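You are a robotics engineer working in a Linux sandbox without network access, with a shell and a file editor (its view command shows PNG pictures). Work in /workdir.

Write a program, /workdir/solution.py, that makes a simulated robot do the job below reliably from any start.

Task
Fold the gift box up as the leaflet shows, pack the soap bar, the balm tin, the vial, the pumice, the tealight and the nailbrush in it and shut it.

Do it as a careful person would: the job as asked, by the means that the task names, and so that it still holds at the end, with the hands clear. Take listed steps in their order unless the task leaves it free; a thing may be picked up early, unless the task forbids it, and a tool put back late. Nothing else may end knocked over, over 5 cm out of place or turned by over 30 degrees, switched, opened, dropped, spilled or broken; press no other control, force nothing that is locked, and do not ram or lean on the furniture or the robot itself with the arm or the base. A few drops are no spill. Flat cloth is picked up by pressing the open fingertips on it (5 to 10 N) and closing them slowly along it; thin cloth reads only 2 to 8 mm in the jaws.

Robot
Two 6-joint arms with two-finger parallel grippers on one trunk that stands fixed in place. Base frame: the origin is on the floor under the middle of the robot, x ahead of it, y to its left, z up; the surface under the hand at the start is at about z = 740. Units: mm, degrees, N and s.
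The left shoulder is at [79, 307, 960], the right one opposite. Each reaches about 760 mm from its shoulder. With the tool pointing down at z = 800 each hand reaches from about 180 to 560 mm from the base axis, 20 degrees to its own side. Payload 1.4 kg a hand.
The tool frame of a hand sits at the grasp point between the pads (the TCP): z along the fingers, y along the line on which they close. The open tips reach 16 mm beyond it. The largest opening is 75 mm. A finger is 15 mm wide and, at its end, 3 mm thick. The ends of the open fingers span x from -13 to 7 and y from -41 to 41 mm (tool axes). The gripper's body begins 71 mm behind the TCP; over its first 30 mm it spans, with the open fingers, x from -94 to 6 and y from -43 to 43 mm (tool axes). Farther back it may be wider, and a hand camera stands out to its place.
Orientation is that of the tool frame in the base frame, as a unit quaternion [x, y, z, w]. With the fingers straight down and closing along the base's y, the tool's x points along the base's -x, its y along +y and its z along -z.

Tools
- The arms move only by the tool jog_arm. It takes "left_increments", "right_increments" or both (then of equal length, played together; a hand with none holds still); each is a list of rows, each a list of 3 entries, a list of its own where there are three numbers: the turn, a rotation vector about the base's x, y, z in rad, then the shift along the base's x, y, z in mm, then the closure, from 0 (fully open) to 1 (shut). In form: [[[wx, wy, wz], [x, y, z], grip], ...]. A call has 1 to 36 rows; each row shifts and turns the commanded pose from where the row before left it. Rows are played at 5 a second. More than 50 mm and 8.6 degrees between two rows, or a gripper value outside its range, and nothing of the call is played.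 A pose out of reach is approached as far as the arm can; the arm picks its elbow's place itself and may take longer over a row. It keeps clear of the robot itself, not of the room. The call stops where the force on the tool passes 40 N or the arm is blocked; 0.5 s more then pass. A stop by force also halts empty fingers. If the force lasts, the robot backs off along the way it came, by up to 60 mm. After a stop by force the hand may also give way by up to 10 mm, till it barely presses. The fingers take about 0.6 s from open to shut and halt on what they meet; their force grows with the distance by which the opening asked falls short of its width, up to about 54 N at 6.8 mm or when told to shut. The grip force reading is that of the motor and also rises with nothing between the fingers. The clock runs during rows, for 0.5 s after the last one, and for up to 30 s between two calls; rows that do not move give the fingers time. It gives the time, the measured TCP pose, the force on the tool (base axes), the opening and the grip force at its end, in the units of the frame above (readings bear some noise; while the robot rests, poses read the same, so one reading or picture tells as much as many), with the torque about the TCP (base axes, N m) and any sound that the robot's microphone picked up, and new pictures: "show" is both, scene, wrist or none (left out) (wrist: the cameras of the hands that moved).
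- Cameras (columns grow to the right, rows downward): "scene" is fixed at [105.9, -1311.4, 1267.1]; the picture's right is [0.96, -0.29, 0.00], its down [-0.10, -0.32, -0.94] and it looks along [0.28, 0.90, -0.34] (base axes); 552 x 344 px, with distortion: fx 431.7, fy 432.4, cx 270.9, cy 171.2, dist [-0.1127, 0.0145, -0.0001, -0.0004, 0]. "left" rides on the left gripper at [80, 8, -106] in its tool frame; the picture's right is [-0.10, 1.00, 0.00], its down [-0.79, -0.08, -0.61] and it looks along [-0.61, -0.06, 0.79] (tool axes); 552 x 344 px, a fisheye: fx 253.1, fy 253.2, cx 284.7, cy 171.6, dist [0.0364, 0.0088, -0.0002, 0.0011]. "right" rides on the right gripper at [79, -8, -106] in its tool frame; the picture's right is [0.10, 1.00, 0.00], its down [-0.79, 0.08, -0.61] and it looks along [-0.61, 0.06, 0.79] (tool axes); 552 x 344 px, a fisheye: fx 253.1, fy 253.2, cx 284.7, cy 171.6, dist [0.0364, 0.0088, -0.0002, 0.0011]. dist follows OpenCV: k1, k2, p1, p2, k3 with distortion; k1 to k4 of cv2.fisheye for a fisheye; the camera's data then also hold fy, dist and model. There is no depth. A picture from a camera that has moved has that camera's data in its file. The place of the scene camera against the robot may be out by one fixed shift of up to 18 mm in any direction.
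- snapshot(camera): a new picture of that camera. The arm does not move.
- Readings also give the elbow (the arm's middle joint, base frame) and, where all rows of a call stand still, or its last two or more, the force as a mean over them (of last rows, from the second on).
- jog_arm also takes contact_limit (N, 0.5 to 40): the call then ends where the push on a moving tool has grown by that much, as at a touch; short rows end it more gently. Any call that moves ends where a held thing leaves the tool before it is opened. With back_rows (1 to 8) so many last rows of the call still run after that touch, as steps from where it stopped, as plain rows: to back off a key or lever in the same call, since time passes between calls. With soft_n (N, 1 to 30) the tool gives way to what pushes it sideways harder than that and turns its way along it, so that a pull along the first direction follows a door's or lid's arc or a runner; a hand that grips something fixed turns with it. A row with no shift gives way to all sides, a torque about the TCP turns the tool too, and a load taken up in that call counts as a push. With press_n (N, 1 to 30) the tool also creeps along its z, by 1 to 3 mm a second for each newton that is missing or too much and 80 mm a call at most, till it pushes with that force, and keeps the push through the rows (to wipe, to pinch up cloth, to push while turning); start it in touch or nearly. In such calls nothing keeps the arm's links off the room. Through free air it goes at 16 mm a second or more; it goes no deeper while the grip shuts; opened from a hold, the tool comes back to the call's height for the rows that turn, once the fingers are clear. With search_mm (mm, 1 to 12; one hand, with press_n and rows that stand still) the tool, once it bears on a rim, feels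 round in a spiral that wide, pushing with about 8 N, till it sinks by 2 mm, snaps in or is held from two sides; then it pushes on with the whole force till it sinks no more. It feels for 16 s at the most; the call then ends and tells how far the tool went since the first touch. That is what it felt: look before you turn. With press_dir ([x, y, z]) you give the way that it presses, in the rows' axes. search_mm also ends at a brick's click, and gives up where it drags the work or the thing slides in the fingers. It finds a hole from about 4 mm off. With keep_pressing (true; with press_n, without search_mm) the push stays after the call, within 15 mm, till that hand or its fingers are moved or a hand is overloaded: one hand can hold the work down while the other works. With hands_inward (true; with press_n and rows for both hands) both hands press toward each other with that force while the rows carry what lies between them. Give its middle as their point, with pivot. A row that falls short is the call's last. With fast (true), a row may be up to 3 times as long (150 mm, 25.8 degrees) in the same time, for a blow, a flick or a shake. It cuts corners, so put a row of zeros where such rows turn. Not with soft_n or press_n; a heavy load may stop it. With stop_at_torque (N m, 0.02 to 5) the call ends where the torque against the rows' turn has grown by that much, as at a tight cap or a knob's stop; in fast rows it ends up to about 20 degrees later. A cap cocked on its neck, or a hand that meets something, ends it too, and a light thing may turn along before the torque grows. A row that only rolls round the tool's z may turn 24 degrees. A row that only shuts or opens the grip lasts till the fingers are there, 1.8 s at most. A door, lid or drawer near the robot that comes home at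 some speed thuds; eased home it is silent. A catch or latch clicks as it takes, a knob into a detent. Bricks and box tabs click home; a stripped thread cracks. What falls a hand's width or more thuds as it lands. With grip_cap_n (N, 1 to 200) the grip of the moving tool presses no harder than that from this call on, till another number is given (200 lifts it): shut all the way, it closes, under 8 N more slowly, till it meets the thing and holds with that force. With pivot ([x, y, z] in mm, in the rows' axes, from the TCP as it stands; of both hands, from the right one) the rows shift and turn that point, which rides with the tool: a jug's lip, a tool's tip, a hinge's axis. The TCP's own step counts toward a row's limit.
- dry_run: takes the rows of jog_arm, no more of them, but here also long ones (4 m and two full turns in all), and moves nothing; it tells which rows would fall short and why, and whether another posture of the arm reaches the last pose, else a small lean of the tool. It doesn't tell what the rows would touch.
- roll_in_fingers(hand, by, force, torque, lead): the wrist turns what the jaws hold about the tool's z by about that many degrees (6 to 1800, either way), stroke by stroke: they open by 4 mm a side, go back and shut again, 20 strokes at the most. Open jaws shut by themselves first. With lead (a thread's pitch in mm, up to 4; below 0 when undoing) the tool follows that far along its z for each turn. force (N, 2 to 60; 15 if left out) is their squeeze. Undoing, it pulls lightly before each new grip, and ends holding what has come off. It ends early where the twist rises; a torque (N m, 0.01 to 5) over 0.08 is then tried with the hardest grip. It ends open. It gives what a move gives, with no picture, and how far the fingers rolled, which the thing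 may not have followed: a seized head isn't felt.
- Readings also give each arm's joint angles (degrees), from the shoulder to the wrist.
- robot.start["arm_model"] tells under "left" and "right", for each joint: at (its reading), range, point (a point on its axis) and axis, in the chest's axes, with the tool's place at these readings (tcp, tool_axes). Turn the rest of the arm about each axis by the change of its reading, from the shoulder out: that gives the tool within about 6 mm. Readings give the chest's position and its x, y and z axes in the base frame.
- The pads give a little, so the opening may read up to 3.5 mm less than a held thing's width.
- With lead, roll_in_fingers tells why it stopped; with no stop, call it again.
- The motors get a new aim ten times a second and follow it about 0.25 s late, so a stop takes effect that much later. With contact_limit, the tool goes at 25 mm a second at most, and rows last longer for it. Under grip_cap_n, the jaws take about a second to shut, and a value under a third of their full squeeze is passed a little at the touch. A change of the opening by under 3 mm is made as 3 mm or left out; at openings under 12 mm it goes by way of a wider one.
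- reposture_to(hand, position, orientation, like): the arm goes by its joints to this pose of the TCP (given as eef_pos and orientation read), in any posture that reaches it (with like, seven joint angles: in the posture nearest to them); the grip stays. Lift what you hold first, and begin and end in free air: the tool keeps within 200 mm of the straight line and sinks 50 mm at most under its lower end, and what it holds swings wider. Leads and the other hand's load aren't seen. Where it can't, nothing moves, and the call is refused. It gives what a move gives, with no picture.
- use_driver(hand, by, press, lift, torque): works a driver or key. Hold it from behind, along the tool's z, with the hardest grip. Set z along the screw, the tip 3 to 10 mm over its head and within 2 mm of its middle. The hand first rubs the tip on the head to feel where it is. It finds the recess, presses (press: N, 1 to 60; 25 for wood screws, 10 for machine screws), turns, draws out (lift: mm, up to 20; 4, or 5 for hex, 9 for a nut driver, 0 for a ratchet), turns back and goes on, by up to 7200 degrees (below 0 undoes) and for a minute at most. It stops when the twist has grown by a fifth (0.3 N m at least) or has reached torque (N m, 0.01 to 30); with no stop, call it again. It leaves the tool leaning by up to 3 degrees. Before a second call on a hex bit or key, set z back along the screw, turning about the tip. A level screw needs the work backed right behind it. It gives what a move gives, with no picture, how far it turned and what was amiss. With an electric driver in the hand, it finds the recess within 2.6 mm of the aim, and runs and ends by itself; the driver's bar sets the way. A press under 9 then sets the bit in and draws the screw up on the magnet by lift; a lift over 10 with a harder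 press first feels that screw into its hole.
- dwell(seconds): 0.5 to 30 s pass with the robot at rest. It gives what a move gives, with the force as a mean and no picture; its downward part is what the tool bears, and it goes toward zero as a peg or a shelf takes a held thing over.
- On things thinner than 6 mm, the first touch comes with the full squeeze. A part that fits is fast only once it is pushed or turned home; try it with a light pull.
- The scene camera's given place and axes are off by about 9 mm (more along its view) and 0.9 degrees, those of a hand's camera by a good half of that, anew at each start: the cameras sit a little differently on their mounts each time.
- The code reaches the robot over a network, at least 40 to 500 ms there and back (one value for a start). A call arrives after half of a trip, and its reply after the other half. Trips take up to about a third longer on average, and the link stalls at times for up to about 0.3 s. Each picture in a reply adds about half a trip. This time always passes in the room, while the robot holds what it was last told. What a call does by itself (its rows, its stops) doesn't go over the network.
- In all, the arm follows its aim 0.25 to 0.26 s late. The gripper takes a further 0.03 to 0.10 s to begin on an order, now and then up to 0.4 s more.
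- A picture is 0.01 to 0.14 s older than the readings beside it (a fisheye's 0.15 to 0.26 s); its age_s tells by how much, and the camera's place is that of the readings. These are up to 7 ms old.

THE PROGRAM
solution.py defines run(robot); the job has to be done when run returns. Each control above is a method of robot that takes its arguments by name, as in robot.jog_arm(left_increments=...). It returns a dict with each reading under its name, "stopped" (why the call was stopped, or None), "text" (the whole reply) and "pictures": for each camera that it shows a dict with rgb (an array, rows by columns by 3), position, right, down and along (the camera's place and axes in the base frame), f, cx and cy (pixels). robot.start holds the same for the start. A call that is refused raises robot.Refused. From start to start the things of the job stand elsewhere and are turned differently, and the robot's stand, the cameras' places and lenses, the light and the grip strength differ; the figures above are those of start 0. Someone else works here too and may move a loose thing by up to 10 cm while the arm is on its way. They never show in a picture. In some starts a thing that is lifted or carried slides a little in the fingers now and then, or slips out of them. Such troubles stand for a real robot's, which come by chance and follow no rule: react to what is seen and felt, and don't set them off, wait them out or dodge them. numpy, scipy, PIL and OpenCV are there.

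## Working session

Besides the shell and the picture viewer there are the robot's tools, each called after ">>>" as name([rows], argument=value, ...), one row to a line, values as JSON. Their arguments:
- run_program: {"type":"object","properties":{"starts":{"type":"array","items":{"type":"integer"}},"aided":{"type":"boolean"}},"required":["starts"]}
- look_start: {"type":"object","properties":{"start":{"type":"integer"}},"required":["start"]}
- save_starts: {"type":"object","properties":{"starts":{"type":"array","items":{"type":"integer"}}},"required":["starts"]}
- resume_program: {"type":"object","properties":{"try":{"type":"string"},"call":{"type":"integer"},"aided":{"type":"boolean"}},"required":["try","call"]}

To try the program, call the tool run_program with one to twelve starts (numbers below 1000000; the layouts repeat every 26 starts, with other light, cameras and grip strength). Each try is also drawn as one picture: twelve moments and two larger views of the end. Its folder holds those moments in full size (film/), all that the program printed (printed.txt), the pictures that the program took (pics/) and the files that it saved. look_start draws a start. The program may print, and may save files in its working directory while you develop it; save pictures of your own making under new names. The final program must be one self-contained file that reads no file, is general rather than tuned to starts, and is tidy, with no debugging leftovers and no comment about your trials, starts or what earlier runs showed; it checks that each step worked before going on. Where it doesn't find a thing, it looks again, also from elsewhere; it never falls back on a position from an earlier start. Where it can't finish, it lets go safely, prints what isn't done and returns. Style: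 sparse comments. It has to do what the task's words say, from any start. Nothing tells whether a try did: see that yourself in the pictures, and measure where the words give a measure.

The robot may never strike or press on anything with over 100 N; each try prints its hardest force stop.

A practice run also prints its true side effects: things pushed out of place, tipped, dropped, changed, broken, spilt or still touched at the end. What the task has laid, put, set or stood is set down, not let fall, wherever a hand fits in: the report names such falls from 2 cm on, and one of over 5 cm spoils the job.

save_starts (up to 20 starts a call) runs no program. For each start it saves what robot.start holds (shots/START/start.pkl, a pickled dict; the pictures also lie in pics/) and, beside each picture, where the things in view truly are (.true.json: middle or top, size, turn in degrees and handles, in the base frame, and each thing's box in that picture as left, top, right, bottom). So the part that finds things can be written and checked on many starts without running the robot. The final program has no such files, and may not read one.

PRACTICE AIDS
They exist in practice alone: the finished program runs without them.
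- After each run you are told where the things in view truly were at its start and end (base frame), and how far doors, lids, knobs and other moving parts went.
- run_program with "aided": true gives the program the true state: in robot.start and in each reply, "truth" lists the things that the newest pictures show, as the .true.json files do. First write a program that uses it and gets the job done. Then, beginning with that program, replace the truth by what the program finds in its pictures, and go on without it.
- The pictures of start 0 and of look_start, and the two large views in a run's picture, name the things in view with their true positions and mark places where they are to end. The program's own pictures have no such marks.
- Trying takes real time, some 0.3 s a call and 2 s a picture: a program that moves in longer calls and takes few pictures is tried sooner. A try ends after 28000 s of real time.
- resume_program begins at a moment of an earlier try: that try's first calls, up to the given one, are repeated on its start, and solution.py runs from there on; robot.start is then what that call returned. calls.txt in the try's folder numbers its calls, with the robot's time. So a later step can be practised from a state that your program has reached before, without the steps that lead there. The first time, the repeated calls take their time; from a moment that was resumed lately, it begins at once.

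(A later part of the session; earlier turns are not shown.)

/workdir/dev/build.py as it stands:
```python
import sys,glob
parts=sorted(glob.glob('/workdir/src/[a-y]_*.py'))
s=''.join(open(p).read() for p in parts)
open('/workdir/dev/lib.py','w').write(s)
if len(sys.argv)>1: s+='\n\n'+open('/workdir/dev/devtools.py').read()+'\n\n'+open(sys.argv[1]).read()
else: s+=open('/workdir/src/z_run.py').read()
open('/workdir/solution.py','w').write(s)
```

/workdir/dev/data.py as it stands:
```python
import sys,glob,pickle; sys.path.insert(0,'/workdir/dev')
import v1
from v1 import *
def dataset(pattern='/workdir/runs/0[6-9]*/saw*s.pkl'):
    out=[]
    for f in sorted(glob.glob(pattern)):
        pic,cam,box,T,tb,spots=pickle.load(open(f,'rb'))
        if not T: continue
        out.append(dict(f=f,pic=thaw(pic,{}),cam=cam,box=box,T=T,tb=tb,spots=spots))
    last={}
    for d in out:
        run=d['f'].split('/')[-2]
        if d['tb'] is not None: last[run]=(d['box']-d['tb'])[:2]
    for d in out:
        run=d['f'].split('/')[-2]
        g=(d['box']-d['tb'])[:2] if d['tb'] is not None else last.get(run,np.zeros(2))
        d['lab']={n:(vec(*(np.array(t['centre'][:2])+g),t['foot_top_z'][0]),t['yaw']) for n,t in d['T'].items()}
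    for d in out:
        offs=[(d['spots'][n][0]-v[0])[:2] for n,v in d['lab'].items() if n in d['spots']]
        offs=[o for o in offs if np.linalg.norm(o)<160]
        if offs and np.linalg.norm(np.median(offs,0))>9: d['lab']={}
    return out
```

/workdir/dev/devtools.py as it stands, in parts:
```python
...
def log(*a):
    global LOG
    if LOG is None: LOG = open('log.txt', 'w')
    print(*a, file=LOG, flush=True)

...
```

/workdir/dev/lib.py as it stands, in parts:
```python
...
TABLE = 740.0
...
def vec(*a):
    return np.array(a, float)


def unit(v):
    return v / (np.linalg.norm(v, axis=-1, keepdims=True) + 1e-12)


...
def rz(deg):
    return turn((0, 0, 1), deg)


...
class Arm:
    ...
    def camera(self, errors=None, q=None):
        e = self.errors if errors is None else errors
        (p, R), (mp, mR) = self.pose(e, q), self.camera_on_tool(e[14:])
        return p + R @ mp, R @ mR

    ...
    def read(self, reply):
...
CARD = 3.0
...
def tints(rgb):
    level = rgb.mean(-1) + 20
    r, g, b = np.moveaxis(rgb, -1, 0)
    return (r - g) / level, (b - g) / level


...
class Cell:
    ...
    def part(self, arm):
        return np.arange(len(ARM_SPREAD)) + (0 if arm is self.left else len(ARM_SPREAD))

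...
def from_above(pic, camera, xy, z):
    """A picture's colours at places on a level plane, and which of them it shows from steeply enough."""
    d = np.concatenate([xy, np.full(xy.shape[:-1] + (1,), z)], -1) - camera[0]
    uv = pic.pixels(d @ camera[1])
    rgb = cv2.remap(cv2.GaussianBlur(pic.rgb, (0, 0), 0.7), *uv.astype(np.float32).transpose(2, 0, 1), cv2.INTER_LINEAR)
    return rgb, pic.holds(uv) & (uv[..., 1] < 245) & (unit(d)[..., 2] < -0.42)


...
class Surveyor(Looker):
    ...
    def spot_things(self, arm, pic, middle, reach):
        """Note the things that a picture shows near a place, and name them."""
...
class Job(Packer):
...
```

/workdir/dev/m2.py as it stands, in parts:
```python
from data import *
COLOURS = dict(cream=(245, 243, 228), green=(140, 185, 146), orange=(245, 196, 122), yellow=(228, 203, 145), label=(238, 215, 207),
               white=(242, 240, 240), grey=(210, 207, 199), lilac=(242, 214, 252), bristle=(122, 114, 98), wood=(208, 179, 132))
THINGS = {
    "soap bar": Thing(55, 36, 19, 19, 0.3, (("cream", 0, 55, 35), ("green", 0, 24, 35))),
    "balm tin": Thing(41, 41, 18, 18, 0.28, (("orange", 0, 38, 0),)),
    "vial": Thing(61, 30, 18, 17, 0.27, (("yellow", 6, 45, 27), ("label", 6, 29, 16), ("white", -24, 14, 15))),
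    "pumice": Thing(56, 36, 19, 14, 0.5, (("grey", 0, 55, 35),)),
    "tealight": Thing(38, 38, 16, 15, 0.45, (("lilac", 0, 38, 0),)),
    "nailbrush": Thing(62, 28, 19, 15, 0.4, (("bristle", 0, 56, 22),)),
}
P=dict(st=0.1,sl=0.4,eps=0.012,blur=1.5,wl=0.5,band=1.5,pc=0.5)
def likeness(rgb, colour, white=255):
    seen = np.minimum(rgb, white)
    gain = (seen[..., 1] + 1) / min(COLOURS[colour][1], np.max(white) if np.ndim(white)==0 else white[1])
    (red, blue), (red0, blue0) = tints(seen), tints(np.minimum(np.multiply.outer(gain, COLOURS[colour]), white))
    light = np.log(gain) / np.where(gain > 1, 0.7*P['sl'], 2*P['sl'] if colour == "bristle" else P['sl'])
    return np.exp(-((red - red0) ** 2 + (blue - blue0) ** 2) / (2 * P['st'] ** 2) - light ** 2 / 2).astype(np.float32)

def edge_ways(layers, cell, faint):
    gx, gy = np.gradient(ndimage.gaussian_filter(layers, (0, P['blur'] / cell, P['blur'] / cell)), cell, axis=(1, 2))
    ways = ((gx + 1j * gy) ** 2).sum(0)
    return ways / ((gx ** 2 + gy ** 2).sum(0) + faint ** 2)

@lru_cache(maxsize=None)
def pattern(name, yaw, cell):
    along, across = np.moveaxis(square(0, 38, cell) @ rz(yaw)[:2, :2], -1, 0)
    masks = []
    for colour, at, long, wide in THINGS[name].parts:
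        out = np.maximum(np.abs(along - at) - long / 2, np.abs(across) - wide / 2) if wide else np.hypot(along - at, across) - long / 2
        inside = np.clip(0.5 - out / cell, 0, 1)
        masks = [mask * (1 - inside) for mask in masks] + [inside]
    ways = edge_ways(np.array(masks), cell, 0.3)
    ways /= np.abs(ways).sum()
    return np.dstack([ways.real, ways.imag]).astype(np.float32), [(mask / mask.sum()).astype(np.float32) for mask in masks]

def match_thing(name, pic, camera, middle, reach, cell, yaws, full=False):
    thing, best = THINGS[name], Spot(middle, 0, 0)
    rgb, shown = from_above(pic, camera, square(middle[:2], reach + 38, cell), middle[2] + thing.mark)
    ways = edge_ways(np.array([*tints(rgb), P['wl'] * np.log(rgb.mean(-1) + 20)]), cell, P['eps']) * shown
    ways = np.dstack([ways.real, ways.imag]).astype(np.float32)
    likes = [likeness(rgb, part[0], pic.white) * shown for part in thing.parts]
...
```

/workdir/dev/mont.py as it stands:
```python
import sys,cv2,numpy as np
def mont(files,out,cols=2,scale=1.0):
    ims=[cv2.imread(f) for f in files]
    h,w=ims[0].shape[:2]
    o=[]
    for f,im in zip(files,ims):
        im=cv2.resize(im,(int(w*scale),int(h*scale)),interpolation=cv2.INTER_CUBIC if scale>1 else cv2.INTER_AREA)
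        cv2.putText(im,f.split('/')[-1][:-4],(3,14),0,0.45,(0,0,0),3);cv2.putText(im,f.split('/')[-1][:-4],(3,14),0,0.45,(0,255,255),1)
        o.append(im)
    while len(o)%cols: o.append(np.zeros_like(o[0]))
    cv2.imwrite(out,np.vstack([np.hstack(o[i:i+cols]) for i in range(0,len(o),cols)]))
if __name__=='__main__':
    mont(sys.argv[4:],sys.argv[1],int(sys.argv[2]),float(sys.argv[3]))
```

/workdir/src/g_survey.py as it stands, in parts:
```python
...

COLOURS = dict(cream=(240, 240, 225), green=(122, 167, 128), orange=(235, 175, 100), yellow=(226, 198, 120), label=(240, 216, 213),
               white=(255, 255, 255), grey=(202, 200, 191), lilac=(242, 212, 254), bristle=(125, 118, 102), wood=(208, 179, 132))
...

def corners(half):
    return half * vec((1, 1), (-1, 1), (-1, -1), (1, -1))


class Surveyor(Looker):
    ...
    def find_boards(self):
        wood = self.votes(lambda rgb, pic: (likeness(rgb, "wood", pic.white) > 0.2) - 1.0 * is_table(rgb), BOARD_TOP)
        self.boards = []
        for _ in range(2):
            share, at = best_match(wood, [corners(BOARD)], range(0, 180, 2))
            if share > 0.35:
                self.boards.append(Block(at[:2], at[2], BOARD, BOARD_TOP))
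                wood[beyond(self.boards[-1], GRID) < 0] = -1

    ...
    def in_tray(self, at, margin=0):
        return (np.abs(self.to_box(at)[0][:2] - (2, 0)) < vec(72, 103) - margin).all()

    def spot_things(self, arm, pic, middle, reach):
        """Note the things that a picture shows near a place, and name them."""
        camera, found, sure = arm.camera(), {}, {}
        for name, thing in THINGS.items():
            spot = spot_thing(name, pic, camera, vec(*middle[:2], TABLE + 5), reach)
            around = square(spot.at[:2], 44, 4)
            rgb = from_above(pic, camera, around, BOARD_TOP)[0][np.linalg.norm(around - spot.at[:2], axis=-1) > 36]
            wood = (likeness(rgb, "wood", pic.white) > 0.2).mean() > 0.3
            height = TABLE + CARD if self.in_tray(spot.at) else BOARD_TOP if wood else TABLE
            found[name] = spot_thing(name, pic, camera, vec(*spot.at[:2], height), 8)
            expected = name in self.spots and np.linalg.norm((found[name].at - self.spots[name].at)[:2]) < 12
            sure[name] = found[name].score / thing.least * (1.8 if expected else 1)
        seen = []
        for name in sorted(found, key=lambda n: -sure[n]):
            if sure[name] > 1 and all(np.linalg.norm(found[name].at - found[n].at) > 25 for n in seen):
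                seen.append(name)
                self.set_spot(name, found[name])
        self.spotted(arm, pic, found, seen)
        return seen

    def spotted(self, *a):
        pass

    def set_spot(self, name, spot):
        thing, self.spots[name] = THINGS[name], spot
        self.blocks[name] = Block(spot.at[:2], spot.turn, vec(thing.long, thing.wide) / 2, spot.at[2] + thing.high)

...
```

```bash
cd /workdir; cat src/i_pack.py src/j_job.py src/z_run.py; cat dev/devtools.py dev/e0.py
```

```text
# ---------------------------------------------------------------- packing

# The things go in two behind each other, in three files across the box.
FILES = {56: ("vial", "balm tin"), 0: ("soap bar", "pumice"), -56: ("nailbrush", "tealight")}
LOAD = vec(*[(x, 0, 8, 20) for x in (-16, 0, 16)])


def around(thing, at, heading, lean, tilt, width):
    """The fingers either side of a thing that rests at a place, their slanted edge facing the heading."""
    R = rz(heading) @ ry(-lean) @ rx(tilt) @ DOWN
    deep = 2 + 7 * cos(lean) + 7.5 * abs(sin(lean)) + thing.wide / 2 * abs(sin(tilt))
    return Aim(at, R, TIP - (0, 0, 7) - deep * R[2], closure(min(75, width)))


def raised(aim, mm, **changes):
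    return aim._replace(at=aim.at + mm * UP, **changes)


class Packer(Folder):
    def __init__(self, robot):
        super().__init__(robot)
        self.packed = {}

    def slots(self, name):
        """The free places for a thing in the box."""
        v, pair = next((v, pair) for v, pair in FILES.items() if name in pair)
        long, mate = THINGS[name].long, pair[1 - pair.index(name)]
        gap = (134 - long - THINGS[mate].long) / 3
        rows = [vec(-64 + gap + long / 2, v, CARD), vec(70 - gap - long / 2, v, CARD)]
        if mate in self.packed:
            return [max(rows, key=lambda slot: abs(slot[0] - self.packed[mate][0]))]
        return rows[::-1]

    def finger_room(self, aim, name):
        fingers = self.fingers(aim)
        others = [block for key, block in self.blocks.items() if key != name and block.top > BOARD_TOP]
        return min(gap_to_blocks(fingers, others), self.gap_to_box(fingers, self.angles, ("floor",)))

    def plan_carry(self, arm, name, goals, ways):
        """Aims to take a thing across (way 0) or along (90) and to set it down at a goal (place, headings), with the room they have."""
        thing, spot = THINGS[name], self.spots[name]
        at, turn = self.to_box(spot.at)[0], spot.turn - self.box[2]
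        headings = [turn + way + flip for way in ways for flip in (0, 180)] if thing.long > thing.wide else range(-150, 181, 30)
        best = 2, None, None

        def room(aim, lift):
            return min(self.finger_room(aim, name) + 4, self.rate(arm, [aim, raised(aim, lift)], least=2)[0])

        for lean, tilt in by_cost(((0, 10, 20, 30, 40), 14, 1), ((-8, 0, 8), 0, 3)):
            takes = [around(thing, at, h, lean, tilt, 24 + (thing.wide if abs(sin(h - turn)) < 0.5 else thing.long)) for h in headings]
            take_room, take = max(((min(16, room(aim, 80)), aim) for aim in takes), key=lambda r: r[0])
            if take_room <= best[0]:
                continue
            width = 75 * (1 - take.grip) - 16
            for change in (0, -8, 8):
                puts = [around(thing, place, h, lean + change, tilt, width)._replace(point=take.point) for place, turns in goals for h in turns]
                put_room, put = max(((min(12, room(aim, 85)), aim) for aim in puts), key=lambda r: r[0])
                best = max(best, (min(take_room, put_room) - abs(change) / 4, take, put), key=lambda b: b[0])
            if best[0] >= 8:
                break
        return best

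    def carry(self, arm, name, take, put):
        thing, width = THINGS[name], 75 * (1 - put.grip) - 8
        self.travel(arm, raised(take, 70), rest=2)
        before = self.spots[name]
        if name not in self.spot_things(arm, self.photograph(arm), before.at, 60):
            return
        shift = rz(-self.box[2]) @ (self.spots[name].at - before.at)
        if np.linalg.norm(shift) > 15 or thing.long > thing.wide and abs(wrap(self.spots[name].turn - before.turn, 180)) > 10:
            return
        take = take._replace(at=take.at + shift)
        self.move(arm, [raised(take, 28)], 14, rest=1)
        self.settle(arm)
        self.move(arm, [take], 6, rest=1)
        self.tell("around " + name, arm, take.point)
        self.move(arm, [take._replace(grip=SHUT)], rest=6, grip_cap_n=14)
        self.tell("gripped", arm, take.point)
        self.expect(arm, width - 7, width + 4, "the " + name)
        del self.blocks[name]
        try:
            self.move(arm, [raised(take, 80, grip=SHUT)], 12)
            arm.load = LOAD
            self.travel(arm, raised(put, 85, grip=SHUT))
            arm.load = LOAD[:0]
            self.expect(arm, width - 7, width + 4, "the " + name)
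            self.move(arm, [raised(put, 30, grip=SHUT)], 10, rest=1)
            self.settle(arm)
            self.insist(arm, [put._replace(grip=SHUT, push=-1.5 * UP)], 5, rest=2)
            self.tell("down", arm, take.point)
        finally:
            p, R = arm.pose()
            self.spots[name] = before._replace(at=vec(*(p + R @ take.point)[:2], TABLE))
        self.move(arm, [put], rest=3, grip_cap_n=200)
        self.move(arm, [raised(put, 28)], 6)
        self.move(arm, [raised(put, 85)], 16)

    def lies_well(self, name):
        """Whether a thing is in the tray and leaves room for the flap and the wings."""
        thing, spot = THINGS[name], self.spots[name]
        at, R = self.to_box(spot.at, rz(spot.turn))
        half = np.abs(R[:2, :2]) @ (thing.long, thing.wide) / 2 if thing.long > thing.wide else thing.wide / 2
        return (at[:2] - half > (-63, -95)).all() and (at[:2] + half < (76, 95)).all()

    def look_in_box(self, arm):
        self.look(arm, vec(15, 0, 15), {"back": 6, "lid": 6}, 270)
        return self.spot_things(arm, self.shots[-1].pic, self.to_world(np.zeros(3))[0], 100)

    def pack(self, name):
        spot = self.spots[name]
        arm = self.nearest_arm(spot.at)
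        self.park(self.other(arm))
        if name not in self.look_for_things(arm, spot.at, 230, 120)[0]:
            self.search([name], spot.at)
            return
        round_one = THINGS[name].long == THINGS[name].wide
        room, take, put = self.plan_carry(arm, name, [(slot, (0, -25, 25) if round_one else (0,)) for slot in self.slots(name)], (0,))
        inside = take is not None
        if not inside:
            near = [vec(*(board.at + rz(board.turn)[:2, 0] * k), BOARD_TOP) for board in self.boards for k in (-80, -40, 0, 40, 80)]
            near = [p for p in near if all(np.linalg.norm(p - s.at) > 70 for s in self.spots.values())]
            near = sorted(near, key=lambda p: np.linalg.norm(p[:2] - (400, 280 * arm.side)))[:2]
            goals = [(self.to_box(p)[0], heading(p - arm.points[0]) - self.box[2] + vec(0, -30, 30)) for p in near]
            room, take, put = self.plan_carry(arm, name, goals, (0, 90)) if goals else (0, None, None)
        self.note(arm, (room, put and put.at, None))
        self.need(arm, room)
        self.carry(arm, name, take, put)
        if inside and self.in_tray(self.spots[name].at) and name in self.look_in_box(arm) and self.lies_well(name):
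            self.packed[name] = put.at


# ---------------------------------------------------------------- the job


class Job(Packer):
    def attempt(self, act):
        """Gives the trouble that an act ran into, if any."""
        try:
            act()
        except Trouble as trouble:
            self.tell("TROUBLE " + str(trouble))
            self.back_off()
            return trouble

    def repeat(self, act, done, look=None, tries=4):
        """Act and look till the step is done."""
        self.margin = 0
        for _ in range(tries):
            trouble = self.attempt(act)
            if look and self.attempt(look):
                look()
            if done(trouble):
                return
        raise trouble or Trouble("it did not come out as it should")

    def near_first(self):
        return (1, -1) if self.box[1] > 0 else (-1, 1)

    def look_at_side(self, s):
        side, front, back = (name + TAG[s] for name in ("side", "fear", "bear"))
        self.leave(self.left, self.right)
        self.look(self.arm_at(s), vec(0, s * 30, 0), {side: 6 if self.angles[side] > 78 else 45, front: 10, back: 10}, 300)

    def look_at_tray(self, arm=None, **loose):
        arm = arm or self.arm_at(self.near_first()[0])
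        self.look(arm, vec(0, 0, 15), {"sideL": 6, "sideR": 6, **loose} if self.angles["front"] < 70 else loose, 300)

    def look_at_lid(self, arm=None, **loose):
        self.look(arm or self.arm_at(self.near_first()[0]), vec(70, 0, 50), {"back": 8, "lid": 8, **loose}, 310)

    def where_room(self, x, steps, look, enough=7, slack=25):
        step, moved = self.make_room(x, steps, enough, slack)
        if moved:
            look()
        step(self)

    def with_either(self, method):
        return [lambda job, s=s: method(job, job.arm_at(s)) for s in self.near_first()]

    def raise_sides(self):
        self.look(self.right, vec(0, 0, 0), {}, 300)
        for s in (-1, 1):
            self.repeat(partial(self.fold_side, s), lambda failed: self.angles["side" + TAG[s]] > 78, partial(self.look_at_side, s))

    def fold_ears(self):
        def fold(job, s, e):
            job.hold_still(job.arm_at(-s))
            job.fold_ear(s, e, *((154, 94) if e > 0 else (148, 85)))

        for e, x in ((1, 350), (-1, 380)):
            for s in (-1, 1):
                self.repeat(partial(self.where_room, x, [partial(fold, s=s, e=e)], self.look_at_tray, 2, 15), lambda failed: not failed,
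                            partial(self.look_at_tray, self.arm_at(s)))

    def hold_still(self, arm):
        if not arm.exit:
            self.hold_sides([arm], by_cost(((0,), 0, 0), ((-25, -10, 5), -10, 1)))

    def bend_front(self):
        self.repeat(partial(self.where_room, 385, [partial(Job.tilt, e=-1)], self.look_at_tray, 7, 10), lambda failed: self.angles["front"] > 16,
                    partial(self.look_at_tray, front=15))

    def fold_front(self):
        self.repeat(partial(self.where_room, 385, self.with_either(Job.roll_front), partial(self.look_at_tray, front=5)), lambda failed: not failed,
                    lambda: (self.leave(self.left, self.right), self.look_at_tray(front=25)))

    def bend_back(self):
        self.repeat(partial(self.where_room, 360, [partial(Job.tilt, e=1)], self.look_at_tray, 7, 40), lambda failed: self.angles["back"] > 9,
                    partial(self.look_at_lid, back=12, lid=3))

    def raise_back(self):
        self.repeat(partial(self.where_room, 340, self.with_either(Job.raise_lid), self.look_at_lid, 6, 10),
                    lambda failed: self.angles["back"] + self.angles["lid"] > 42, partial(self.look_at_lid, back=20))

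    def fold_wings(self):
        for s in (-1, 1):
            name = "wing" + TAG[s]
            self.repeat(partial(self.where_room, 340, [partial(Job.fold_wing, s=s)], self.look_at_lid, 5), lambda failed: self.angles[name] > 70,
                        partial(self.look_at_lid, self.arm_at(s), **{name: 25}))

    def fold_flap(self):
        self.repeat(partial(self.where_room, 340, self.with_either(Job.bend_flap), self.look_at_lid), lambda failed: not failed,
                    lambda: (self.leave(self.left, self.right), self.look_at_lid(flap=20)))

    def pack_all(self):
        for name in sorted(THINGS, key=lambda n: (self.spots[n].at[1] > 0, self.spots[n].at[0])):
            self.repeat(partial(self.pack, name), lambda failed: name in self.packed, tries=7)

    def shut(self):
        self.repeat(partial(self.where_room, 340, self.with_either(Job.shut_lid), self.look_at_lid, 4),
                    lambda failed: self.angles["back"] + self.angles["lid"] > 170, partial(self.look_at_lid, back=20, lid=40))

    def stand_clear(self):
        for arm in self.arms.values():
            try:
                self.park(arm)
            except Trouble:
                self.back_off()


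STEPS = {
    "find the box and the things": Job.survey, "fold up the sides": Job.raise_sides, "fold in the ears": Job.fold_ears,
    "fold up the front wall": Job.bend_front, "roll the wall over the ears": Job.fold_front,
    "bend the back wall": Job.bend_back, "raise the lid": Job.raise_back, "fold the wings": Job.fold_wings, "fold the flap": Job.fold_flap,
    "pack the things": Job.pack_all, "shut the lid": Job.shut,
}


def run(robot):
    job, left = Job(robot), list(STEPS)
    try:
        for step in STEPS.values():
            step(job)
            left.pop(0)
    except (Trouble, robot.Refused) as trouble:
        print(f"Not done: {', '.join(left)} ({trouble})")
        job.back_off()
    job.stand_clear()
import pickle, os, time, traceback
np.set_printoptions(precision=1, suppress=True, linewidth=170)
LOG = None
def log(*a):
    global LOG
    if LOG is None: LOG = open('log.txt', 'w')
    print(*a, file=LOG, flush=True)

def truth_of(reply):
    return {t['name'].replace('gift box ', ''): t for t in reply.get('truth', [])}

TN = {'front wall':'front','wall top':'top','inner wall':'inner','back wall':'back','lid':'lid','lid flap':'flap','left side':'sideL','right side':'sideR',
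      'left front ear':'fearL','right front ear':'fearR','left back ear':'bearL','right back ear':'bearR','left lid wing':'wingL','right lid wing':'wingR'}

def true_angles(reply):
    return {TN[n]: t['now'] for n, t in truth_of(reply).items() if n in TN}

def true_box(reply):
    b = truth_of(reply).get('gift box')
    return vec(*b['centre'][:2], wrap(b['yaw'] + 90)) if b else None

def fmt(x, n=0): return ','.join(f'{c:.{n}f}' for c in x)

def tell(cell, tag, *arms, pt=TIP):
    r = cell.reply; b = truth_of(r).get('gift box')
    s = f"{tag} t{r.get('time',0):.0f} c{cell.robot.n}"
    for a in arms:
        p, R = cell.to_box(*a.pose()); g, Rg = cell.to_box(*a.true_chain(a.goal)[:2])
        k = pt if a is arms[-1] else TIP
        s += f" {a.name[0]} tip[{fmt(p+R@k)}] lag[{fmt(p+R@k-g-Rg@k)}] P[{fmt(rz(-cell.box[2])@a.pushing(k), 1)}] w{a.width:.1f}"
    if b and (np.abs(true_box(r) - cell.__dict__.get('told_box', 0)).max() > 0.5 or b['tilt']):
        cell.told_box = true_box(r); s += f" box[{fmt(true_box(r), 1)}]" + (f" z{b['centre'][2]} tilt{b['tilt']}" if b['tilt'] else '')
    old = cell.__dict__.setdefault('told', {})
    new = {n: v for n, v in true_angles(r).items() if abs(v - old.get(n, 0)) > 1.4}; old.update(new)
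    s += ' ' + ' '.join(f'{n}={v:.0f}' for n, v in new.items())
    log(s)

def overlay(pic, eye, axes, angles, found=None, S=2):
    im = cv2.resize(np.clip(pic.rgb[:, :, ::-1], 0, 255).astype(np.uint8), None, fx=S, fy=S, interpolation=cv2.INTER_CUBIC)
    fr = fold_frames(angles); P = rim_points(fr, RIM)[0]
    d = np.linalg.norm(P - eye, axis=1); vis = hits(fr, eye, unit(P - eye)).min(0) > d - 4
    X = (P - eye) @ axes
    for u, v in pic.pixels(X)[vis & (X[:, 2] > 5)]: cv2.circle(im, (int((u + .5) * S), int((v + .5) * S)), 1, (0, 140, 0), -1)
    for u, v in ([] if found is None else found): cv2.circle(im, (int((u + .5) * S), int((v + .5) * S)), 1, (0, 0, 255), -1)
    return im

class Spy:
    def __init__(s, robot, n=0): s.robot = robot; s.start = robot.start; s.Refused = robot.Refused; s.n = n
    def __getattr__(s, k):
        f = getattr(s.robot, k)
        def g(**kw):
            s.n += 1; r = f(**kw)
            odd = [l for l in r.get('text', '').split('\n') if l and not l.startswith(('time', 'left_', 'right_', 'chest', 'truth', 'pictures', 'picture', 'left joints allow', 'stops so far', 'right joints allow', 'taken'))]
            if 'out of reach' in r.get('text', ''): log('   joints', r['left_joint angles'], r['right_joint angles'], r['left_grip_width'], r['right_grip_width'])
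            if odd: log('   >>', s.n, ' | '.join(odd)[:220])
            return r
        return g

def freeze(o):
    if isinstance(o, Arm): return ('__arm', o.name)
    if isinstance(o, Picture): return ('__pic', {**o.__dict__, 'rgb': o.rgb.astype(np.float16)})
    if isinstance(o, tuple) and hasattr(o, '_fields'): return ('__nt', type(o).__name__, [freeze(x) for x in o])
    if isinstance(o, (list, tuple)): return type(o)(freeze(x) for x in o)
    if isinstance(o, dict): return {k: freeze(v) for k, v in o.items()}
    return o

def thaw(o, arms):
    if isinstance(o, tuple) and len(o) and isinstance(o[0], str):
        if o[0] == '__arm': return arms[o[1]]
        if o[0] == '__nt': return globals()[o[1]](*[thaw(x, arms) for x in o[2]])
        if o[0] == '__pic':
            p = Picture.__new__(Picture); p.__dict__.update(o[1]); p.rgb = p.rgb.astype(np.float32); return p
    if isinstance(o, (list, tuple)): return type(o)(thaw(x, arms) for x in o)
    if isinstance(o, dict): return {k: thaw(v, arms) for k, v in o.items()}
    return o

def dump(cell, name):
    d = {k: v for k, v in cell.__dict__.items() if k not in ('robot', 'shots', 'last_fit') and not callable(v)}
    d['reply'] = {k: v for k, v in cell.reply.items() if k != 'pictures'}
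    pickle.dump((freeze(d), {h: freeze(a.__dict__) for h, a in cell.arms.items()}, cell.robot.n), open(f'{name}.state', 'wb'))
    log('CHECKPOINT', name, 'call', cell.robot.n)

def restore(robot, path, cls):
    d, ad, n = pickle.load(open(path, 'rb')); cell = cls.__new__(cls)
    arms = {h: Arm.__new__(Arm) for h in ad}
    for h, a in ad.items(): arms[h].__dict__.update(thaw(a, arms))
    cell.__dict__.update(thaw(d, arms)); cell.shots = []; cell.blocks['trunk'] = TRUNK
    cell.robot = Spy(robot, n) if robot else None
    if robot is not None: cell.reply = robot.start
    return cell

class Dev(Job):
    def tell(self, tag, arm=None, pt=TIP):
        if self.robot is None or tag.startswith('rehearsed'): return
        tell(self, tag, *([arm] if arm else []), pt=pt)
        if tag.startswith('TROUBLE'): print(f"  c{self.robot.n}", tag[:150])
    def note(self, arm, b):
        if self.robot: log(' plan', arm.name, *[None if o is None else np.round(o).astype(int).tolist() for o in b[1:]], f'{b[0]:.0f}')
    def saw(self, arm, pic, loose):
        f = self.last_fit; n = self.robot.n
        tb = true_box(self.reply); ta = true_angles(self.reply)
        log(' saw', n, arm.name, fmt(self.box), '' if tb is None else 'd' + fmt(self.box - tb, 1), f and f"n{f['count']} {f['share']:.2f}",
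            ' '.join(f"{n}={self.angles[n]:.0f}±{f['spread'][n] if f else 0:.1f}" + (f"({ta[n]:.0f})" if n in ta else '') for n in loose))
        cv2.imwrite(f'saw{n:04d}.jpg', overlay(pic, *self.to_box(*arm.camera()), self.angles, f and f['found'], 1))
        pickle.dump((self.to_box(*arm.camera()), self.angles, ta), open(f'saw{n:04d}.pkl', 'wb'))
    def spotted(self, arm, pic, found, seen):
        T = truth_of(self.reply); n = self.robot.n
        log(' spotted', n, arm.name, ' '.join(f"{k[:4]}[{fmt(s.at)} {s.turn:.0f} {s.score:.2f}]" + (f"d{fmt(s.at[:2] - T[k]['centre'][:2])}" if k in T and 'centre' in T[k] else '') for k, s in found.items() if k in seen),
            '| not', ' '.join(f'{k[:4]}{s.score:.2f}' for k, s in found.items() if k not in seen))
        im = np.clip(pic.rgb[:, :, ::-1], 0, 255).astype(np.uint8).copy(); eye, axes = arm.camera()
        for k in seen:
            s, t = found[k], THINGS[k]
            P = np.c_[corners(vec(t.long, t.wide) / 2) @ rz(s.turn)[:2, :2].T + s.at[:2], np.full(4, s.at[2] + t.mark)]
            cv2.polylines(im, [np.rint(pic.pixels((P - eye) @ axes)).astype(np.int32)], True, (0, 0, 255))
        cv2.imwrite(f'saw{n:04d}s.jpg', im)
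        pickle.dump((freeze(pic), arm.camera(), self.box, {k: v for k, v in T.items() if k in THINGS}, true_box(self.reply), {k: tuple(s) for k, s in self.spots.items()}), open(f'saw{n:04d}s.pkl', 'wb'))

def pick(robot, pattern):
    import glob
    def miss(f):
        r = pickle.load(open(f, 'rb'))[0]['reply']
        return sum(np.abs(np.array(r[k]) - robot.start[k]).max() for k in ('left_eef_pos', 'right_eef_pos')) + 0.01 * abs(r['time'] - robot.start['time'])
    best = min(glob.glob(pattern), key=miss); log('FROM', best, miss(best))
    return best

def run(robot):
    src = globals().get('FROM')
    if src and '*' in src: src = pick(robot, src)
    if src: c = restore(robot, src, Dev); first = int(os.path.basename(src)[:2]) + 1
    else: c = Dev(Spy(robot)); first = 0
    if 'before' in globals(): before(c)
    names = list(STEPS); out = []; k = 0
    try:
        for k in range(first, globals().get('UPTO', len(names))):
            t = time.process_time(); log('=====', k, names[k])
            STEPS[names[k]](c); dump(c, f'{k:02d}')
            log('cpu', round(time.process_time() - t), 'angles', ' '.join(f'{n}={v:.0f}' for n, v in c.angles.items()))
            out.append(f"{k}:c{c.robot.n}t{c.reply['time']:.0f}")
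        if 'after' in globals(): after(c)
    except Exception as e:
        print('FAILED at', k, repr(e)[:200]); log(traceback.format_exc())
        if not isinstance(e, (Trouble, robot.Refused)): print(traceback.format_exc()[-400:])
        c.back_off()
    c.stand_clear()
    print(' '.join(out))
```

```bash
cd /workdir; cp -r src dev/src_bak_069 2>/dev/null; cat > /tmp/e.py <<'EOF'
import re
p='/workdir/src/g_survey.py'; s=open(p).read()
a=s.index('COLOURS = dict('); b=s.index('def corners(half)')
s=s[:a]+'''COLOURS = dict(cream=(245, 243, 228), green=(140, 185, 146), orange=(245, 196, 122), yellow=(228, 203, 145), label=(238, 215, 207),
               white=(242, 240, 240), grey=(210, 207, 199), lilac=(242, 214, 252), bristle=(122, 114, 98), wood=(208, 179, 132))
# Sizes, the height of its pattern, the least match that counts, and the pattern's parts: colour, place, length, width (0: a disc).
Thing = namedtuple("Thing", "long wide high mark least parts")
THINGS = {
    "soap bar": Thing(55, 36, 19, 19, 0.28, (("cream", 0, 55, 35), ("green", 0, 24, 35))),
    "balm tin": Thing(41, 41, 18, 18, 0.4, (("orange", 0, 38, 0),)),
    "vial": Thing(61, 30, 18, 17, 0.34, (("yellow", 6, 45, 27), ("label", 6, 29, 16), ("white", -24, 14, 15))),
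    "pumice": Thing(56, 36, 19, 14, 0.5, (("grey", 0, 55, 35),)),
    "tealight": Thing(38, 38, 16, 15, 0.55, (("lilac", 0, 38, 0),)),
    "nailbrush": Thing(62, 28, 19, 15, 0.42, (("bristle", 0, 56, 22),)),
}
BOARD, BOARD_TOP = vec(130, 60), TABLE + 8
# Where a thing lies (x, y and the height that it rests on), its heading, and how well its pattern matched.
Spot = namedtuple("Spot", "at turn score")


def likeness(rgb, colour, white):
    """How much each colour is like a named one, from 0 to 1, in a picture that clips at white."""
    seen = np.minimum(rgb, white)
    gain = (seen[..., 1] + 1) / min(COLOURS[colour][1], white[1])
    (red, blue), (red0, blue0) = tints(seen), tints(np.minimum(np.multiply.outer(gain, COLOURS[colour]), white))
    light = np.log(gain) / np.where(gain > 1, 0.28, 0.8 if colour == "bristle" else 0.4)
    return np.exp(-((red - red0) ** 2 + (blue - blue0) ** 2) / (2 * 0.1 ** 2) - light ** 2 / 2).astype(np.float32)


def square(middle, reach, cell):
    steps = np.arange(-round(reach / cell), round(reach / cell) + 1) * cell
    return np.stack(np.meshgrid(steps, steps, indexing="ij"), -1) + middle


def edge_ways(layers, cell, faint):
    """For each cell a vector at twice its edge's heading, of about unit length unless the edge is faint."""
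    gx, gy = np.gradient(ndimage.gaussian_filter(layers, (0, 1.5 / cell, 1.5 / cell)), cell, axis=(1, 2))
    ways = ((gx + 1j * gy) ** 2).sum(0) / ((gx ** 2 + gy ** 2).sum(0) + faint ** 2)
    return np.dstack([ways.real, ways.imag]).astype(np.float32)


@lru_cache(maxsize=None)
def pattern(name, yaw, cell):
    """Kernels for a thing's edges and for each of its coloured parts."""
    along, across = np.moveaxis(square(0, 38, cell) @ rz(yaw)[:2, :2], -1, 0)
    masks = []
    for _, at, long, wide in THINGS[name].parts:
        out = np.maximum(np.abs(along - at) - long / 2, np.abs(across) - wide / 2) if wide else np.hypot(along - at, across) - long / 2
        inside = np.clip(0.5 - out / cell, 0, 1).astype(np.float32)
        masks = [mask * (1 - inside) for mask in masks] + [inside]
    ways = edge_ways(np.array(masks), cell, 0.3)
    return ways / np.linalg.norm(ways, axis=-1).sum(), [mask / mask.sum() for mask in masks]


def match_thing(name, pic, camera, middle, reach, cell, yaws, taken):
    thing, best, places = THINGS[name], Spot(middle, 0, 0), square(middle[:2], reach, cell)
    rgb, shown = from_above(pic, camera, square(middle[:2], reach + 38, cell), middle[2] + thing.mark)
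    ways = edge_ways(np.array([*tints(rgb), 0.5 * np.log(rgb.mean(-1) + 20)]), cell, 0.012) * shown[..., None]
    likes = [likeness(rgb, part[0], pic.white) * shown for part in thing.parts]
    free = np.all([np.linalg.norm(places - at[:2], axis=-1) > 25 for at in taken], 0)
    for yaw in yaws if thing.long > thing.wide else (0,):
        edges, masks = pattern(name, int(yaw), cell)
        colours = np.maximum([cv2.matchTemplate(like, mask, cv2.TM_CCORR) for like, mask in zip(likes, masks)], 0)
        score = cv2.matchTemplate(ways, edges, cv2.TM_CCORR) * colours.prod(0) ** (0.4 / len(masks)) * free
        if score.max() > best.score:
            best = Spot(vec(*places[np.unravel_index(score.argmax(), score.shape)], middle[2]), yaw, score.max())
    return best


def spot_thing(name, pic, camera, middle, reach, taken):
    """The best match for a thing within reach of a place, lying at that place's height and not on places taken."""
    rough = match_thing(name, pic, camera, middle, reach, 2, range(0, 360, 12), taken)
    return match_thing(name, pic, camera, rough.at, 4, 1, rough.turn + np.arange(-10, 11, 2), taken)


'''+s[b:]
s=s.replace('(likeness(rgb, "wood", pic.white) > 0.2) - 1.0','(likeness(rgb, "wood", pic.white) > 0.5) - 1.0')
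a=s.index('        camera, found, sure = arm.camera(), {}, {}'); b=s.index('    def spotted(self')
s=s[:a]+'''        camera, seen = arm.camera(), []

        def find(name):
            taken = [self.spots[n].at for n in seen]
            spot = spot_thing(name, pic, camera, vec(*middle[:2], TABLE + 5), reach, taken)
            around = square(spot.at[:2], 44, 4)
            rgb = from_above(pic, camera, around, BOARD_TOP)[0][np.linalg.norm(around - spot.at[:2], axis=-1) > 36]
            wood = (likeness(rgb, "wood", pic.white) > 0.5).mean() > 0.3
            height = TABLE + CARD if self.in_tray(spot.at) else BOARD_TOP if wood else TABLE
            spot = spot_thing(name, pic, camera, vec(*spot.at[:2], height), 8, taken)
            moved = np.linalg.norm((spot.at - self.spots[name].at)[:2]) if name in self.spots else 50
            return spot.score / THINGS[name].least * np.interp(moved, (10, 20, 130, 200), (1.4, 1, 1, 0.8)), spot

        found = {name: find(name) for name in THINGS}
        while found and found[name := max(found, key=lambda n: found[n][0])][0] > 1:
            self.set_spot(name, found.pop(name)[1])
            seen.append(name)
            found.update({n: find(n) for n, (_, spot) in found.items() if np.linalg.norm((spot.at - self.spots[name].at)[:2]) < 25})
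        self.spotted(arm, pic, {**{n: f[1] for n, f in found.items()}, **{n: self.spots[n] for n in seen}}, seen)
        return seen

'''+s[b:]
open(p,'w').write(s)
EOF
python /tmp/e.py; python dev/build.py; cat dev/v1.py | head -40; ls dev runs | head -150 | tr '\n' ' '
```

```text
import sys,pickle; sys.path.insert(0,'/workdir/dev')
src=open('/workdir/dev/lib.py').read()+'\n'+open('/workdir/dev/devtools.py').read()
exec(src)
def load(p): return restore(None,p,Dev)
def plan_view(c,path='/workdir/tmp/m.png'):
    im=np.full((700,1300,3),255,np.uint8)
    px=lambda P: np.rint(np.c_[650-P[:,1],800-P[:,0]]).astype(np.int32)
    for k,b in c.blocks.items():
        cv2.polylines(im,[px(corners(b.half)@rz(b.turn)[:2,:2].T+b.at)],True,(255,0,0) if b.top<760 else (0,0,255))
    fr=fold_frames(c.angles)
    for n,f in BORDERS.items(): cv2.polylines(im,[px((f@fr[n][0].T+fr[n][1])@rz(c.box[2]).T+(*c.box[:2],0))],True,(0,128,0))
    cv2.imwrite(path,im)
if __name__=='__main__':
    c=load(sys.argv[1]); plan_view(c); print(c.box)
    for k,b in c.blocks.items(): print(k,b.at,round(b.turn),b.half,b.top)
dev: __pycache__ balls.pkl balls2.pkl balls3.pkl build.py cal1.pkl cam.py data.py devtools.py devtools_old.py e0.py e1.py e10.py e11.py e12.py e2.py e20.py e21.py e22.py e3.py e30.py e31.py e32.py e33.py e34.py e35.py e4.py e5.py e6.py e7.py e8.py e9.py ed.py flatfit.py g1.py g2.py g3.py g4.py g5.py g6.py g7.py g8.py g9.py gh.py ghost.py gs.py kin.py lay.py layouts.pkl lib.py m2.py mont.py names.pkl old_pinch.txt p1.py p2.py p3.py p4.py p5.py p6.py p7.py p8.py p9.py probe2.pkl probe3.pkl rig.py src_bak_069 src_v1 src_v2 src_v3 sv.py t1.py t10.py t11.py t12.py t13.py t14.py t15.py t16.py t17.py t18.py t19.py t2.py t20.py t21.py t22.py t23.py t24.py t25.py t26.py t27.py t28.py t29.py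 t3.py t4.py t5.py t6.py t7.py t8.py t9.py truth.py v1.py w1.py w2.py w3.py  runs: 003_start0 004_start16 005_start0 006_start1 007_start1 008_start1 009_start1 010_start1 011_start1 012_start1 013_start1 014_start1 015_start1 016_start1 017_start1 018_start1 019_start1 020_start1 021_start1 022_start1 023_start1 024_start1 025_start1 026_start1 027_start1 028_start1 029_start1 030_start1 031_start1 032_start1 033_start1 034_start1 035_start1 036_start1 037_start1 038_start1 039_start1 040_start1 041_start1 042_start0 042_start13 042_start5 
```

```bash
cd /workdir; cat > dev/m3.py <<'EOF'
from data import *
D=dataset(); print(len(D))
class A:
    def __init__(s,c): s.c=c
    def camera(s): return s.c
def centre(d):
    eye,axes=d['cam']; ray=axes@unit(vec(0,-0.3,1)); return eye+ray*(748-eye[2])/ray[2]
t=time.time(); n=bad=miss=0
sel=[k for k in range(len(D)) if k%2==int(sys.argv[1])]
for k in sel:
    d=D[k]
    if not d['lab']: continue
    c=Job.__new__(Job); c.box=d['box']; c.spots={}; c.blocks={}
    m=centre(d); seen=c.spot_things(A(d['cam']),d['pic'],m,130)
    allp={**{n:v[0] for n,v in d['spots'].items()},**{n:v[0] for n,v in d['lab'].items()}}
    for name in THINGS:
        if name in seen:
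            n+=1; e=np.linalg.norm((c.spots[name].at-allp.get(name,vec(0,0,0)))[:2])
            if e>14 or name in d['lab'] and abs(c.spots[name].at[2]-d['lab'][name][0][2])>3.5: bad+=1; print('BAD',k,d['f'][14:],name,round(e),c.spots[name],allp.get(name),flush=True)
        elif name in d['lab']:
            at=d['lab'][name][0]; rgb,sh=from_above(d['pic'],d['cam'],square(at[:2],20,4),at[2]+18)
            if sh.all() and np.abs(at-m)[:2].max()<125 and np.linalg.norm(at-d['cam'][0])<380: miss+=1; print('MISS',k,d['f'][14:],name,'dark',round((rgb.max(-1)<85).mean(),2),flush=True)
print(n,bad,miss,time.time()-t)
EOF
cd dev; (OMP_NUM_THREADS=1 python m3.py 0 > /tmp/a0.txt & OMP_NUM_THREADS=1 python m3.py 1 > /tmp/a1.txt; wait); cat /tmp/a0.txt /tmp/a1.txt | cut -c1-220
```

```text
265
MISS 16 062_start1/saw0425s.pkl vial dark 0.02
MISS 26 062_start24/saw0362s.pkl pumice dark 0.48
MISS 72 066_start17/saw0365s.pkl nailbrush dark 1.0
BAD 120 066_start39/saw0520s.pkl soap bar 27 Spot(at=array([633.3, 342.3, 748. ]), turn=np.int64(100), score=np.float32(0.52738976)) [660.6 344.  748. ]
BAD 124 066_start39/saw0528s.pkl soap bar 51 Spot(at=array([610. , 339.8, 748. ]), turn=np.int64(98), score=np.float32(0.3125045)) [660.6 344.  748. ]
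BAD 128 066_start39/saw0536s.pkl soap bar 44 Spot(at=array([616.8, 340.6, 748. ]), turn=np.int64(98), score=np.float32(0.3626256)) [660.6 344.  748. ]
MISS 206 069_start109/saw0113s.pkl vial dark 0.35
BAD 232 069_start113/saw0103s.pkl vial 14 Spot(at=array([527.9, 111. , 748. ]), turn=np.int64(62), score=np.float32(0.58069956)) [514.2 114.6 748. ]
MISS 236 069_start113/saw0112s.pkl tealight dark 0.19
288 4 5 190.16740155220032
265
MISS 35 062_start24/saw0426s.pkl balm tin dark 0.05
MISS 55 062_start5/saw0496s.pkl balm tin dark 0.12
BAD 119 066_start39/saw0518s.pkl soap bar 32 Spot(at=array([693. , 344.8, 748. ]), turn=np.int64(100), score=np.float32(0.39331058)) [660.6 344.  748. ]
BAD 123 066_start39/saw0526s.pkl soap bar 73 Spot(at=array([733.2, 347.9, 748. ]), turn=np.int64(10), score=np.float32(0.35502014)) [660.6 344.  748. ]
BAD 127 066_start39/saw0534s.pkl soap bar 43 Spot(at=array([703.6, 344.4, 748. ]), turn=np.int64(100), score=np.float32(0.3335443)) [660.6 344.  748. ]
BAD 131 066_start39/saw0542s.pkl soap bar 67 Spot(at=array([727.7, 348.4, 748. ]), turn=np.int64(10), score=np.float32(0.33524534)) [660.6 344.  748. ]
MISS 195 066_start81/saw0540s.pkl pumice dark 0.0
MISS 195 066_start81/saw0540s.pkl tealight dark 0.18
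MISS 207 069_start109/saw0115s.pkl soap bar dark 0.05
MISS 207 069_start109/saw0115s.pkl balm tin dark 0.21
MISS 227 069_start113/saw0043s.pkl vial dark 0.43
MISS 235 069_start113/saw0110s.pkl nailbrush dark 0.26
MISS 259 069_start138/saw0058s.pkl vial dark 0.26
285 4 9 161.98320055007935
```

```bash
cd /workdir; python dev/mont.py tmp/m.png 3 0.8 runs/062_start1/saw0425s.jpg runs/062_start24/saw0426s.jpg runs/062_start5/saw0496s.jpg runs/066_start81/saw0540s.jpg runs/069_start109/saw0115s.jpg runs/069_start113/saw0103s.jpg runs/066_start39/saw0518s.jpg runs/066_start39/saw0520s.jpg runs/066_start39/saw0526s.jpg; grep -n "c5[0-4][0-9]\| 5[0-4][0-9] " runs/066_start39/log.txt | cut -c1-200 | head -50
```

```text
217:around balm tin t1139 c501 l tip[238,334,7] lag[-2,1,-1] P[0.2,0.1,-0.5] w65.0 
218:gripped t1142 c502 l tip[237,333,5] lag[-2,0,-3] P[0.1,0.3,0.0] w39.5 
219:down t1156 c509 l tip[35,58,1] lag[-4,2,-2] P[0.8,0.0,-1.9] w39.5 
220: saw 514 left 341,3,-1 d-17.4,0.0,-0.6 n140 0.86 back=35±1.1(35) lid=14±2.6(14)
221: spotted 514 left balm[374,64,743 0 0.41]d-17,-1 vial[318,60,743 -2 0.39]d-14,-1 pumi[368,-3,743 4 0.83]d-17,-1 teal[376,-58,743 0 0.86]d-17,-2 nail[314,-55,743 0 0.70]d-17,-1 | not soap0.00
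222: spotted 516 left soap[661,341,748 100 0.46]d-17,-3 | not balm0.06 vial0.05 pumi0.46 teal0.00 nail0.12
224: spotted 518 left  | not soap0.26 balm0.01 vial0.04 pumi0.17 teal0.00 nail0.11
225: spotted 520 left soap[634,342,748 98 0.43]d-44,-2 | not balm0.05 vial0.06 pumi0.45 teal0.01 nail0.10
227: spotted 522 left soap[662,343,748 100 0.46]d-16,-1 | not balm0.01 vial0.04 pumi0.18 teal0.00 nail0.10
228: spotted 524 left soap[663,343,748 100 0.50]d-15,-1 | not balm0.05 vial0.05 pumi0.47 teal0.00 nail0.13
230: spotted 526 left  | not soap0.22 balm0.01 vial0.02 pumi0.21 teal0.00 nail0.11
231: spotted 528 left pumi[770,272,740 168 0.55]d385,274 | not soap0.28 balm0.03 vial0.05 teal0.00 nail0.17
232: spotted 530 left soap[663,344,748 98 0.50]d-15,0 pumi[817,248,740 168 0.55]d432,250 | not balm0.06 vial0.06 teal0.00 nail0.11
233: spotted 532 left soap[661,342,748 100 0.47]d-17,-2 | not balm0.06 vial0.05 pumi0.49 teal0.00 nail0.11
235: spotted 534 left  | not soap0.24 balm0.01 vial0.04 pumi0.19 teal0.00 nail0.10
236: spotted 536 left pumi[783,269,740 -4 0.58]d398,271 | not soap0.30 balm0.03 vial0.05 teal0.00 nail0.16
237: spotted 538 left soap[662,343,748 98 0.53]d-16,-1 pumi[814,246,740 170 0.56]d429,248 | not balm0.06 vial0.06 teal0.00 nail0.11
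238: spotted 540 left soap[661,343,748 100 0.47]d-17,-1 pumi[775,229,740 154 0.51]d390,231 | not balm0.05 vial0.05 teal0.00 nail0.10
240: spotted 542 left  | not soap0.24 balm0.01 vial0.02 pumi0.21 teal0.00 nail0.11
```

View /workdir/tmp/m.png

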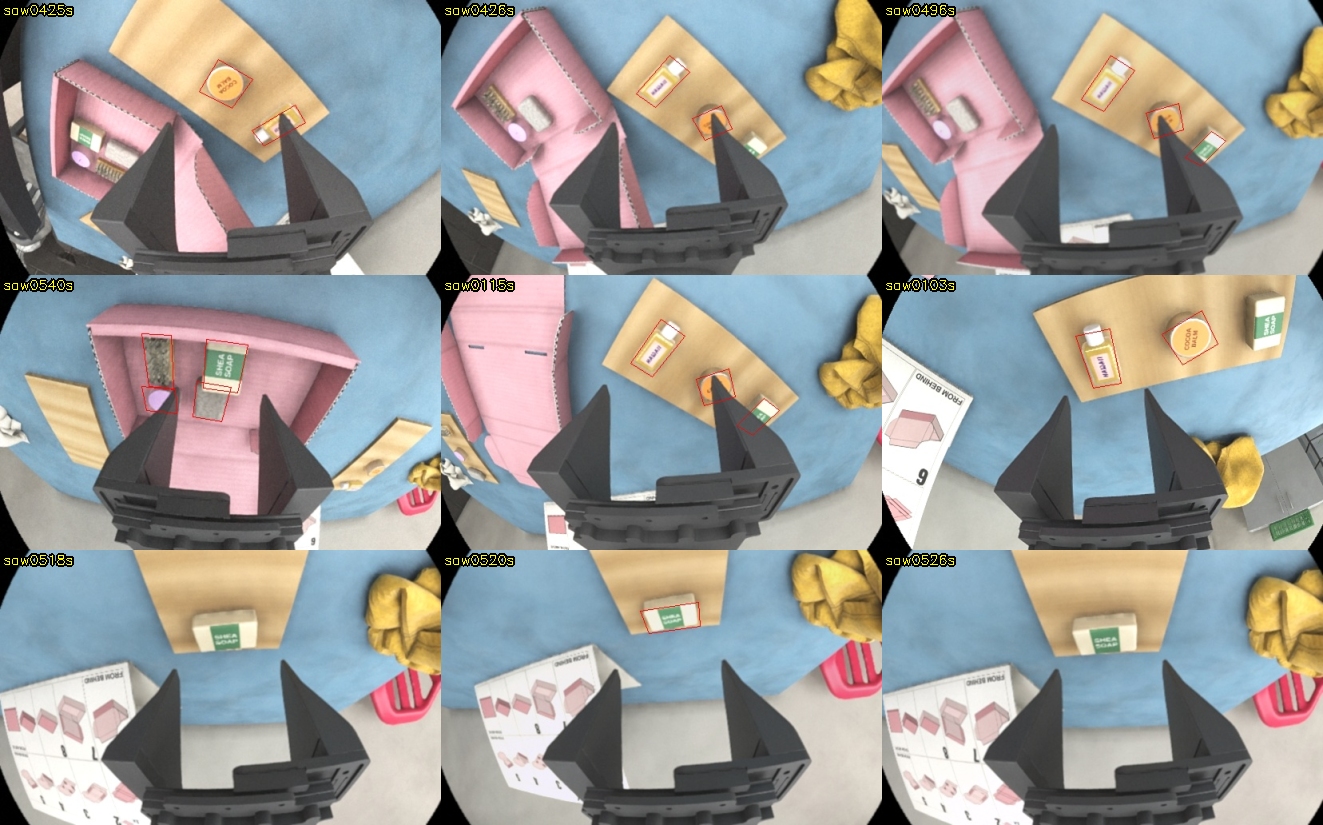

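```bash
cd /workdir; sed -n 510,545p runs/066_start39/calls.txt | cut -c1-200; ls runs/066_start39/pics | tail -30 | tr '\n' ' '; f=$(ls runs/066_start39/pics/*.json | tail -1); cat $f
```

```text
510 1157.8 s jog_arm
511 1159.5 s jog_arm
512 1161.0 s jog_arm
513 1165.1 s jog_arm
514 1165.3 s snapshot
515 1170.1 s jog_arm
516 1170.3 s snapshot
517 1172.6 s jog_arm
518 1172.8 s snapshot
519 1174.9 s jog_arm
520 1175.2 s snapshot
521 1177.4 s jog_arm
522 1177.6 s snapshot
523 1179.6 s jog_arm
524 1179.9 s snapshot
525 1182.3 s jog_arm
526 1182.5 s snapshot
527 1184.5 s jog_arm
528 1184.7 s snapshot
529 1186.8 s jog_arm
530 1187.0 s snapshot
531 1189.2 s jog_arm
532 1189.4 s snapshot
533 1191.8 s jog_arm
534 1192.0 s snapshot
535 1194.1 s jog_arm
536 1194.3 s snapshot
537 1196.5 s jog_arm
538 1196.7 s snapshot
539 1199.0 s jog_arm
540 1199.2 s snapshot
541 1201.6 s jog_arm
542 1201.8 s snapshot
543 1205.3 s jog_arm
569_left.json 569_left.png 571_left.json 571_left.png 573_left.json 573_left.png 575_left.json 575_left.png 577_left.json 577_left.png 579_left.json 579_left.png 581_left.json 581_left.png 583_left.json 583_left.png 585_left.json 585_left.png 587_left.json 587_left.png 589_left.json 589_left.png 591_left.json 591_left.png 593_left.json 593_left.png 595_left.json 595_left.png 597_left.json 597_left.png {"position": [548.4, 326.1, 898.7], "right": [-0.0851, 0.9942, 0.0656], "down": [0.2694, -0.0404, 0.9622], "along": [0.9592, 0.0996, -0.2644], "f": 253.1, "cx": 284.7, "cy": 171.6, "fy": 253.2, "dist": [0.0364, 0.0088, -0.0002, 0.0011], "model": "fisheye", "age_s": 0.232}
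```

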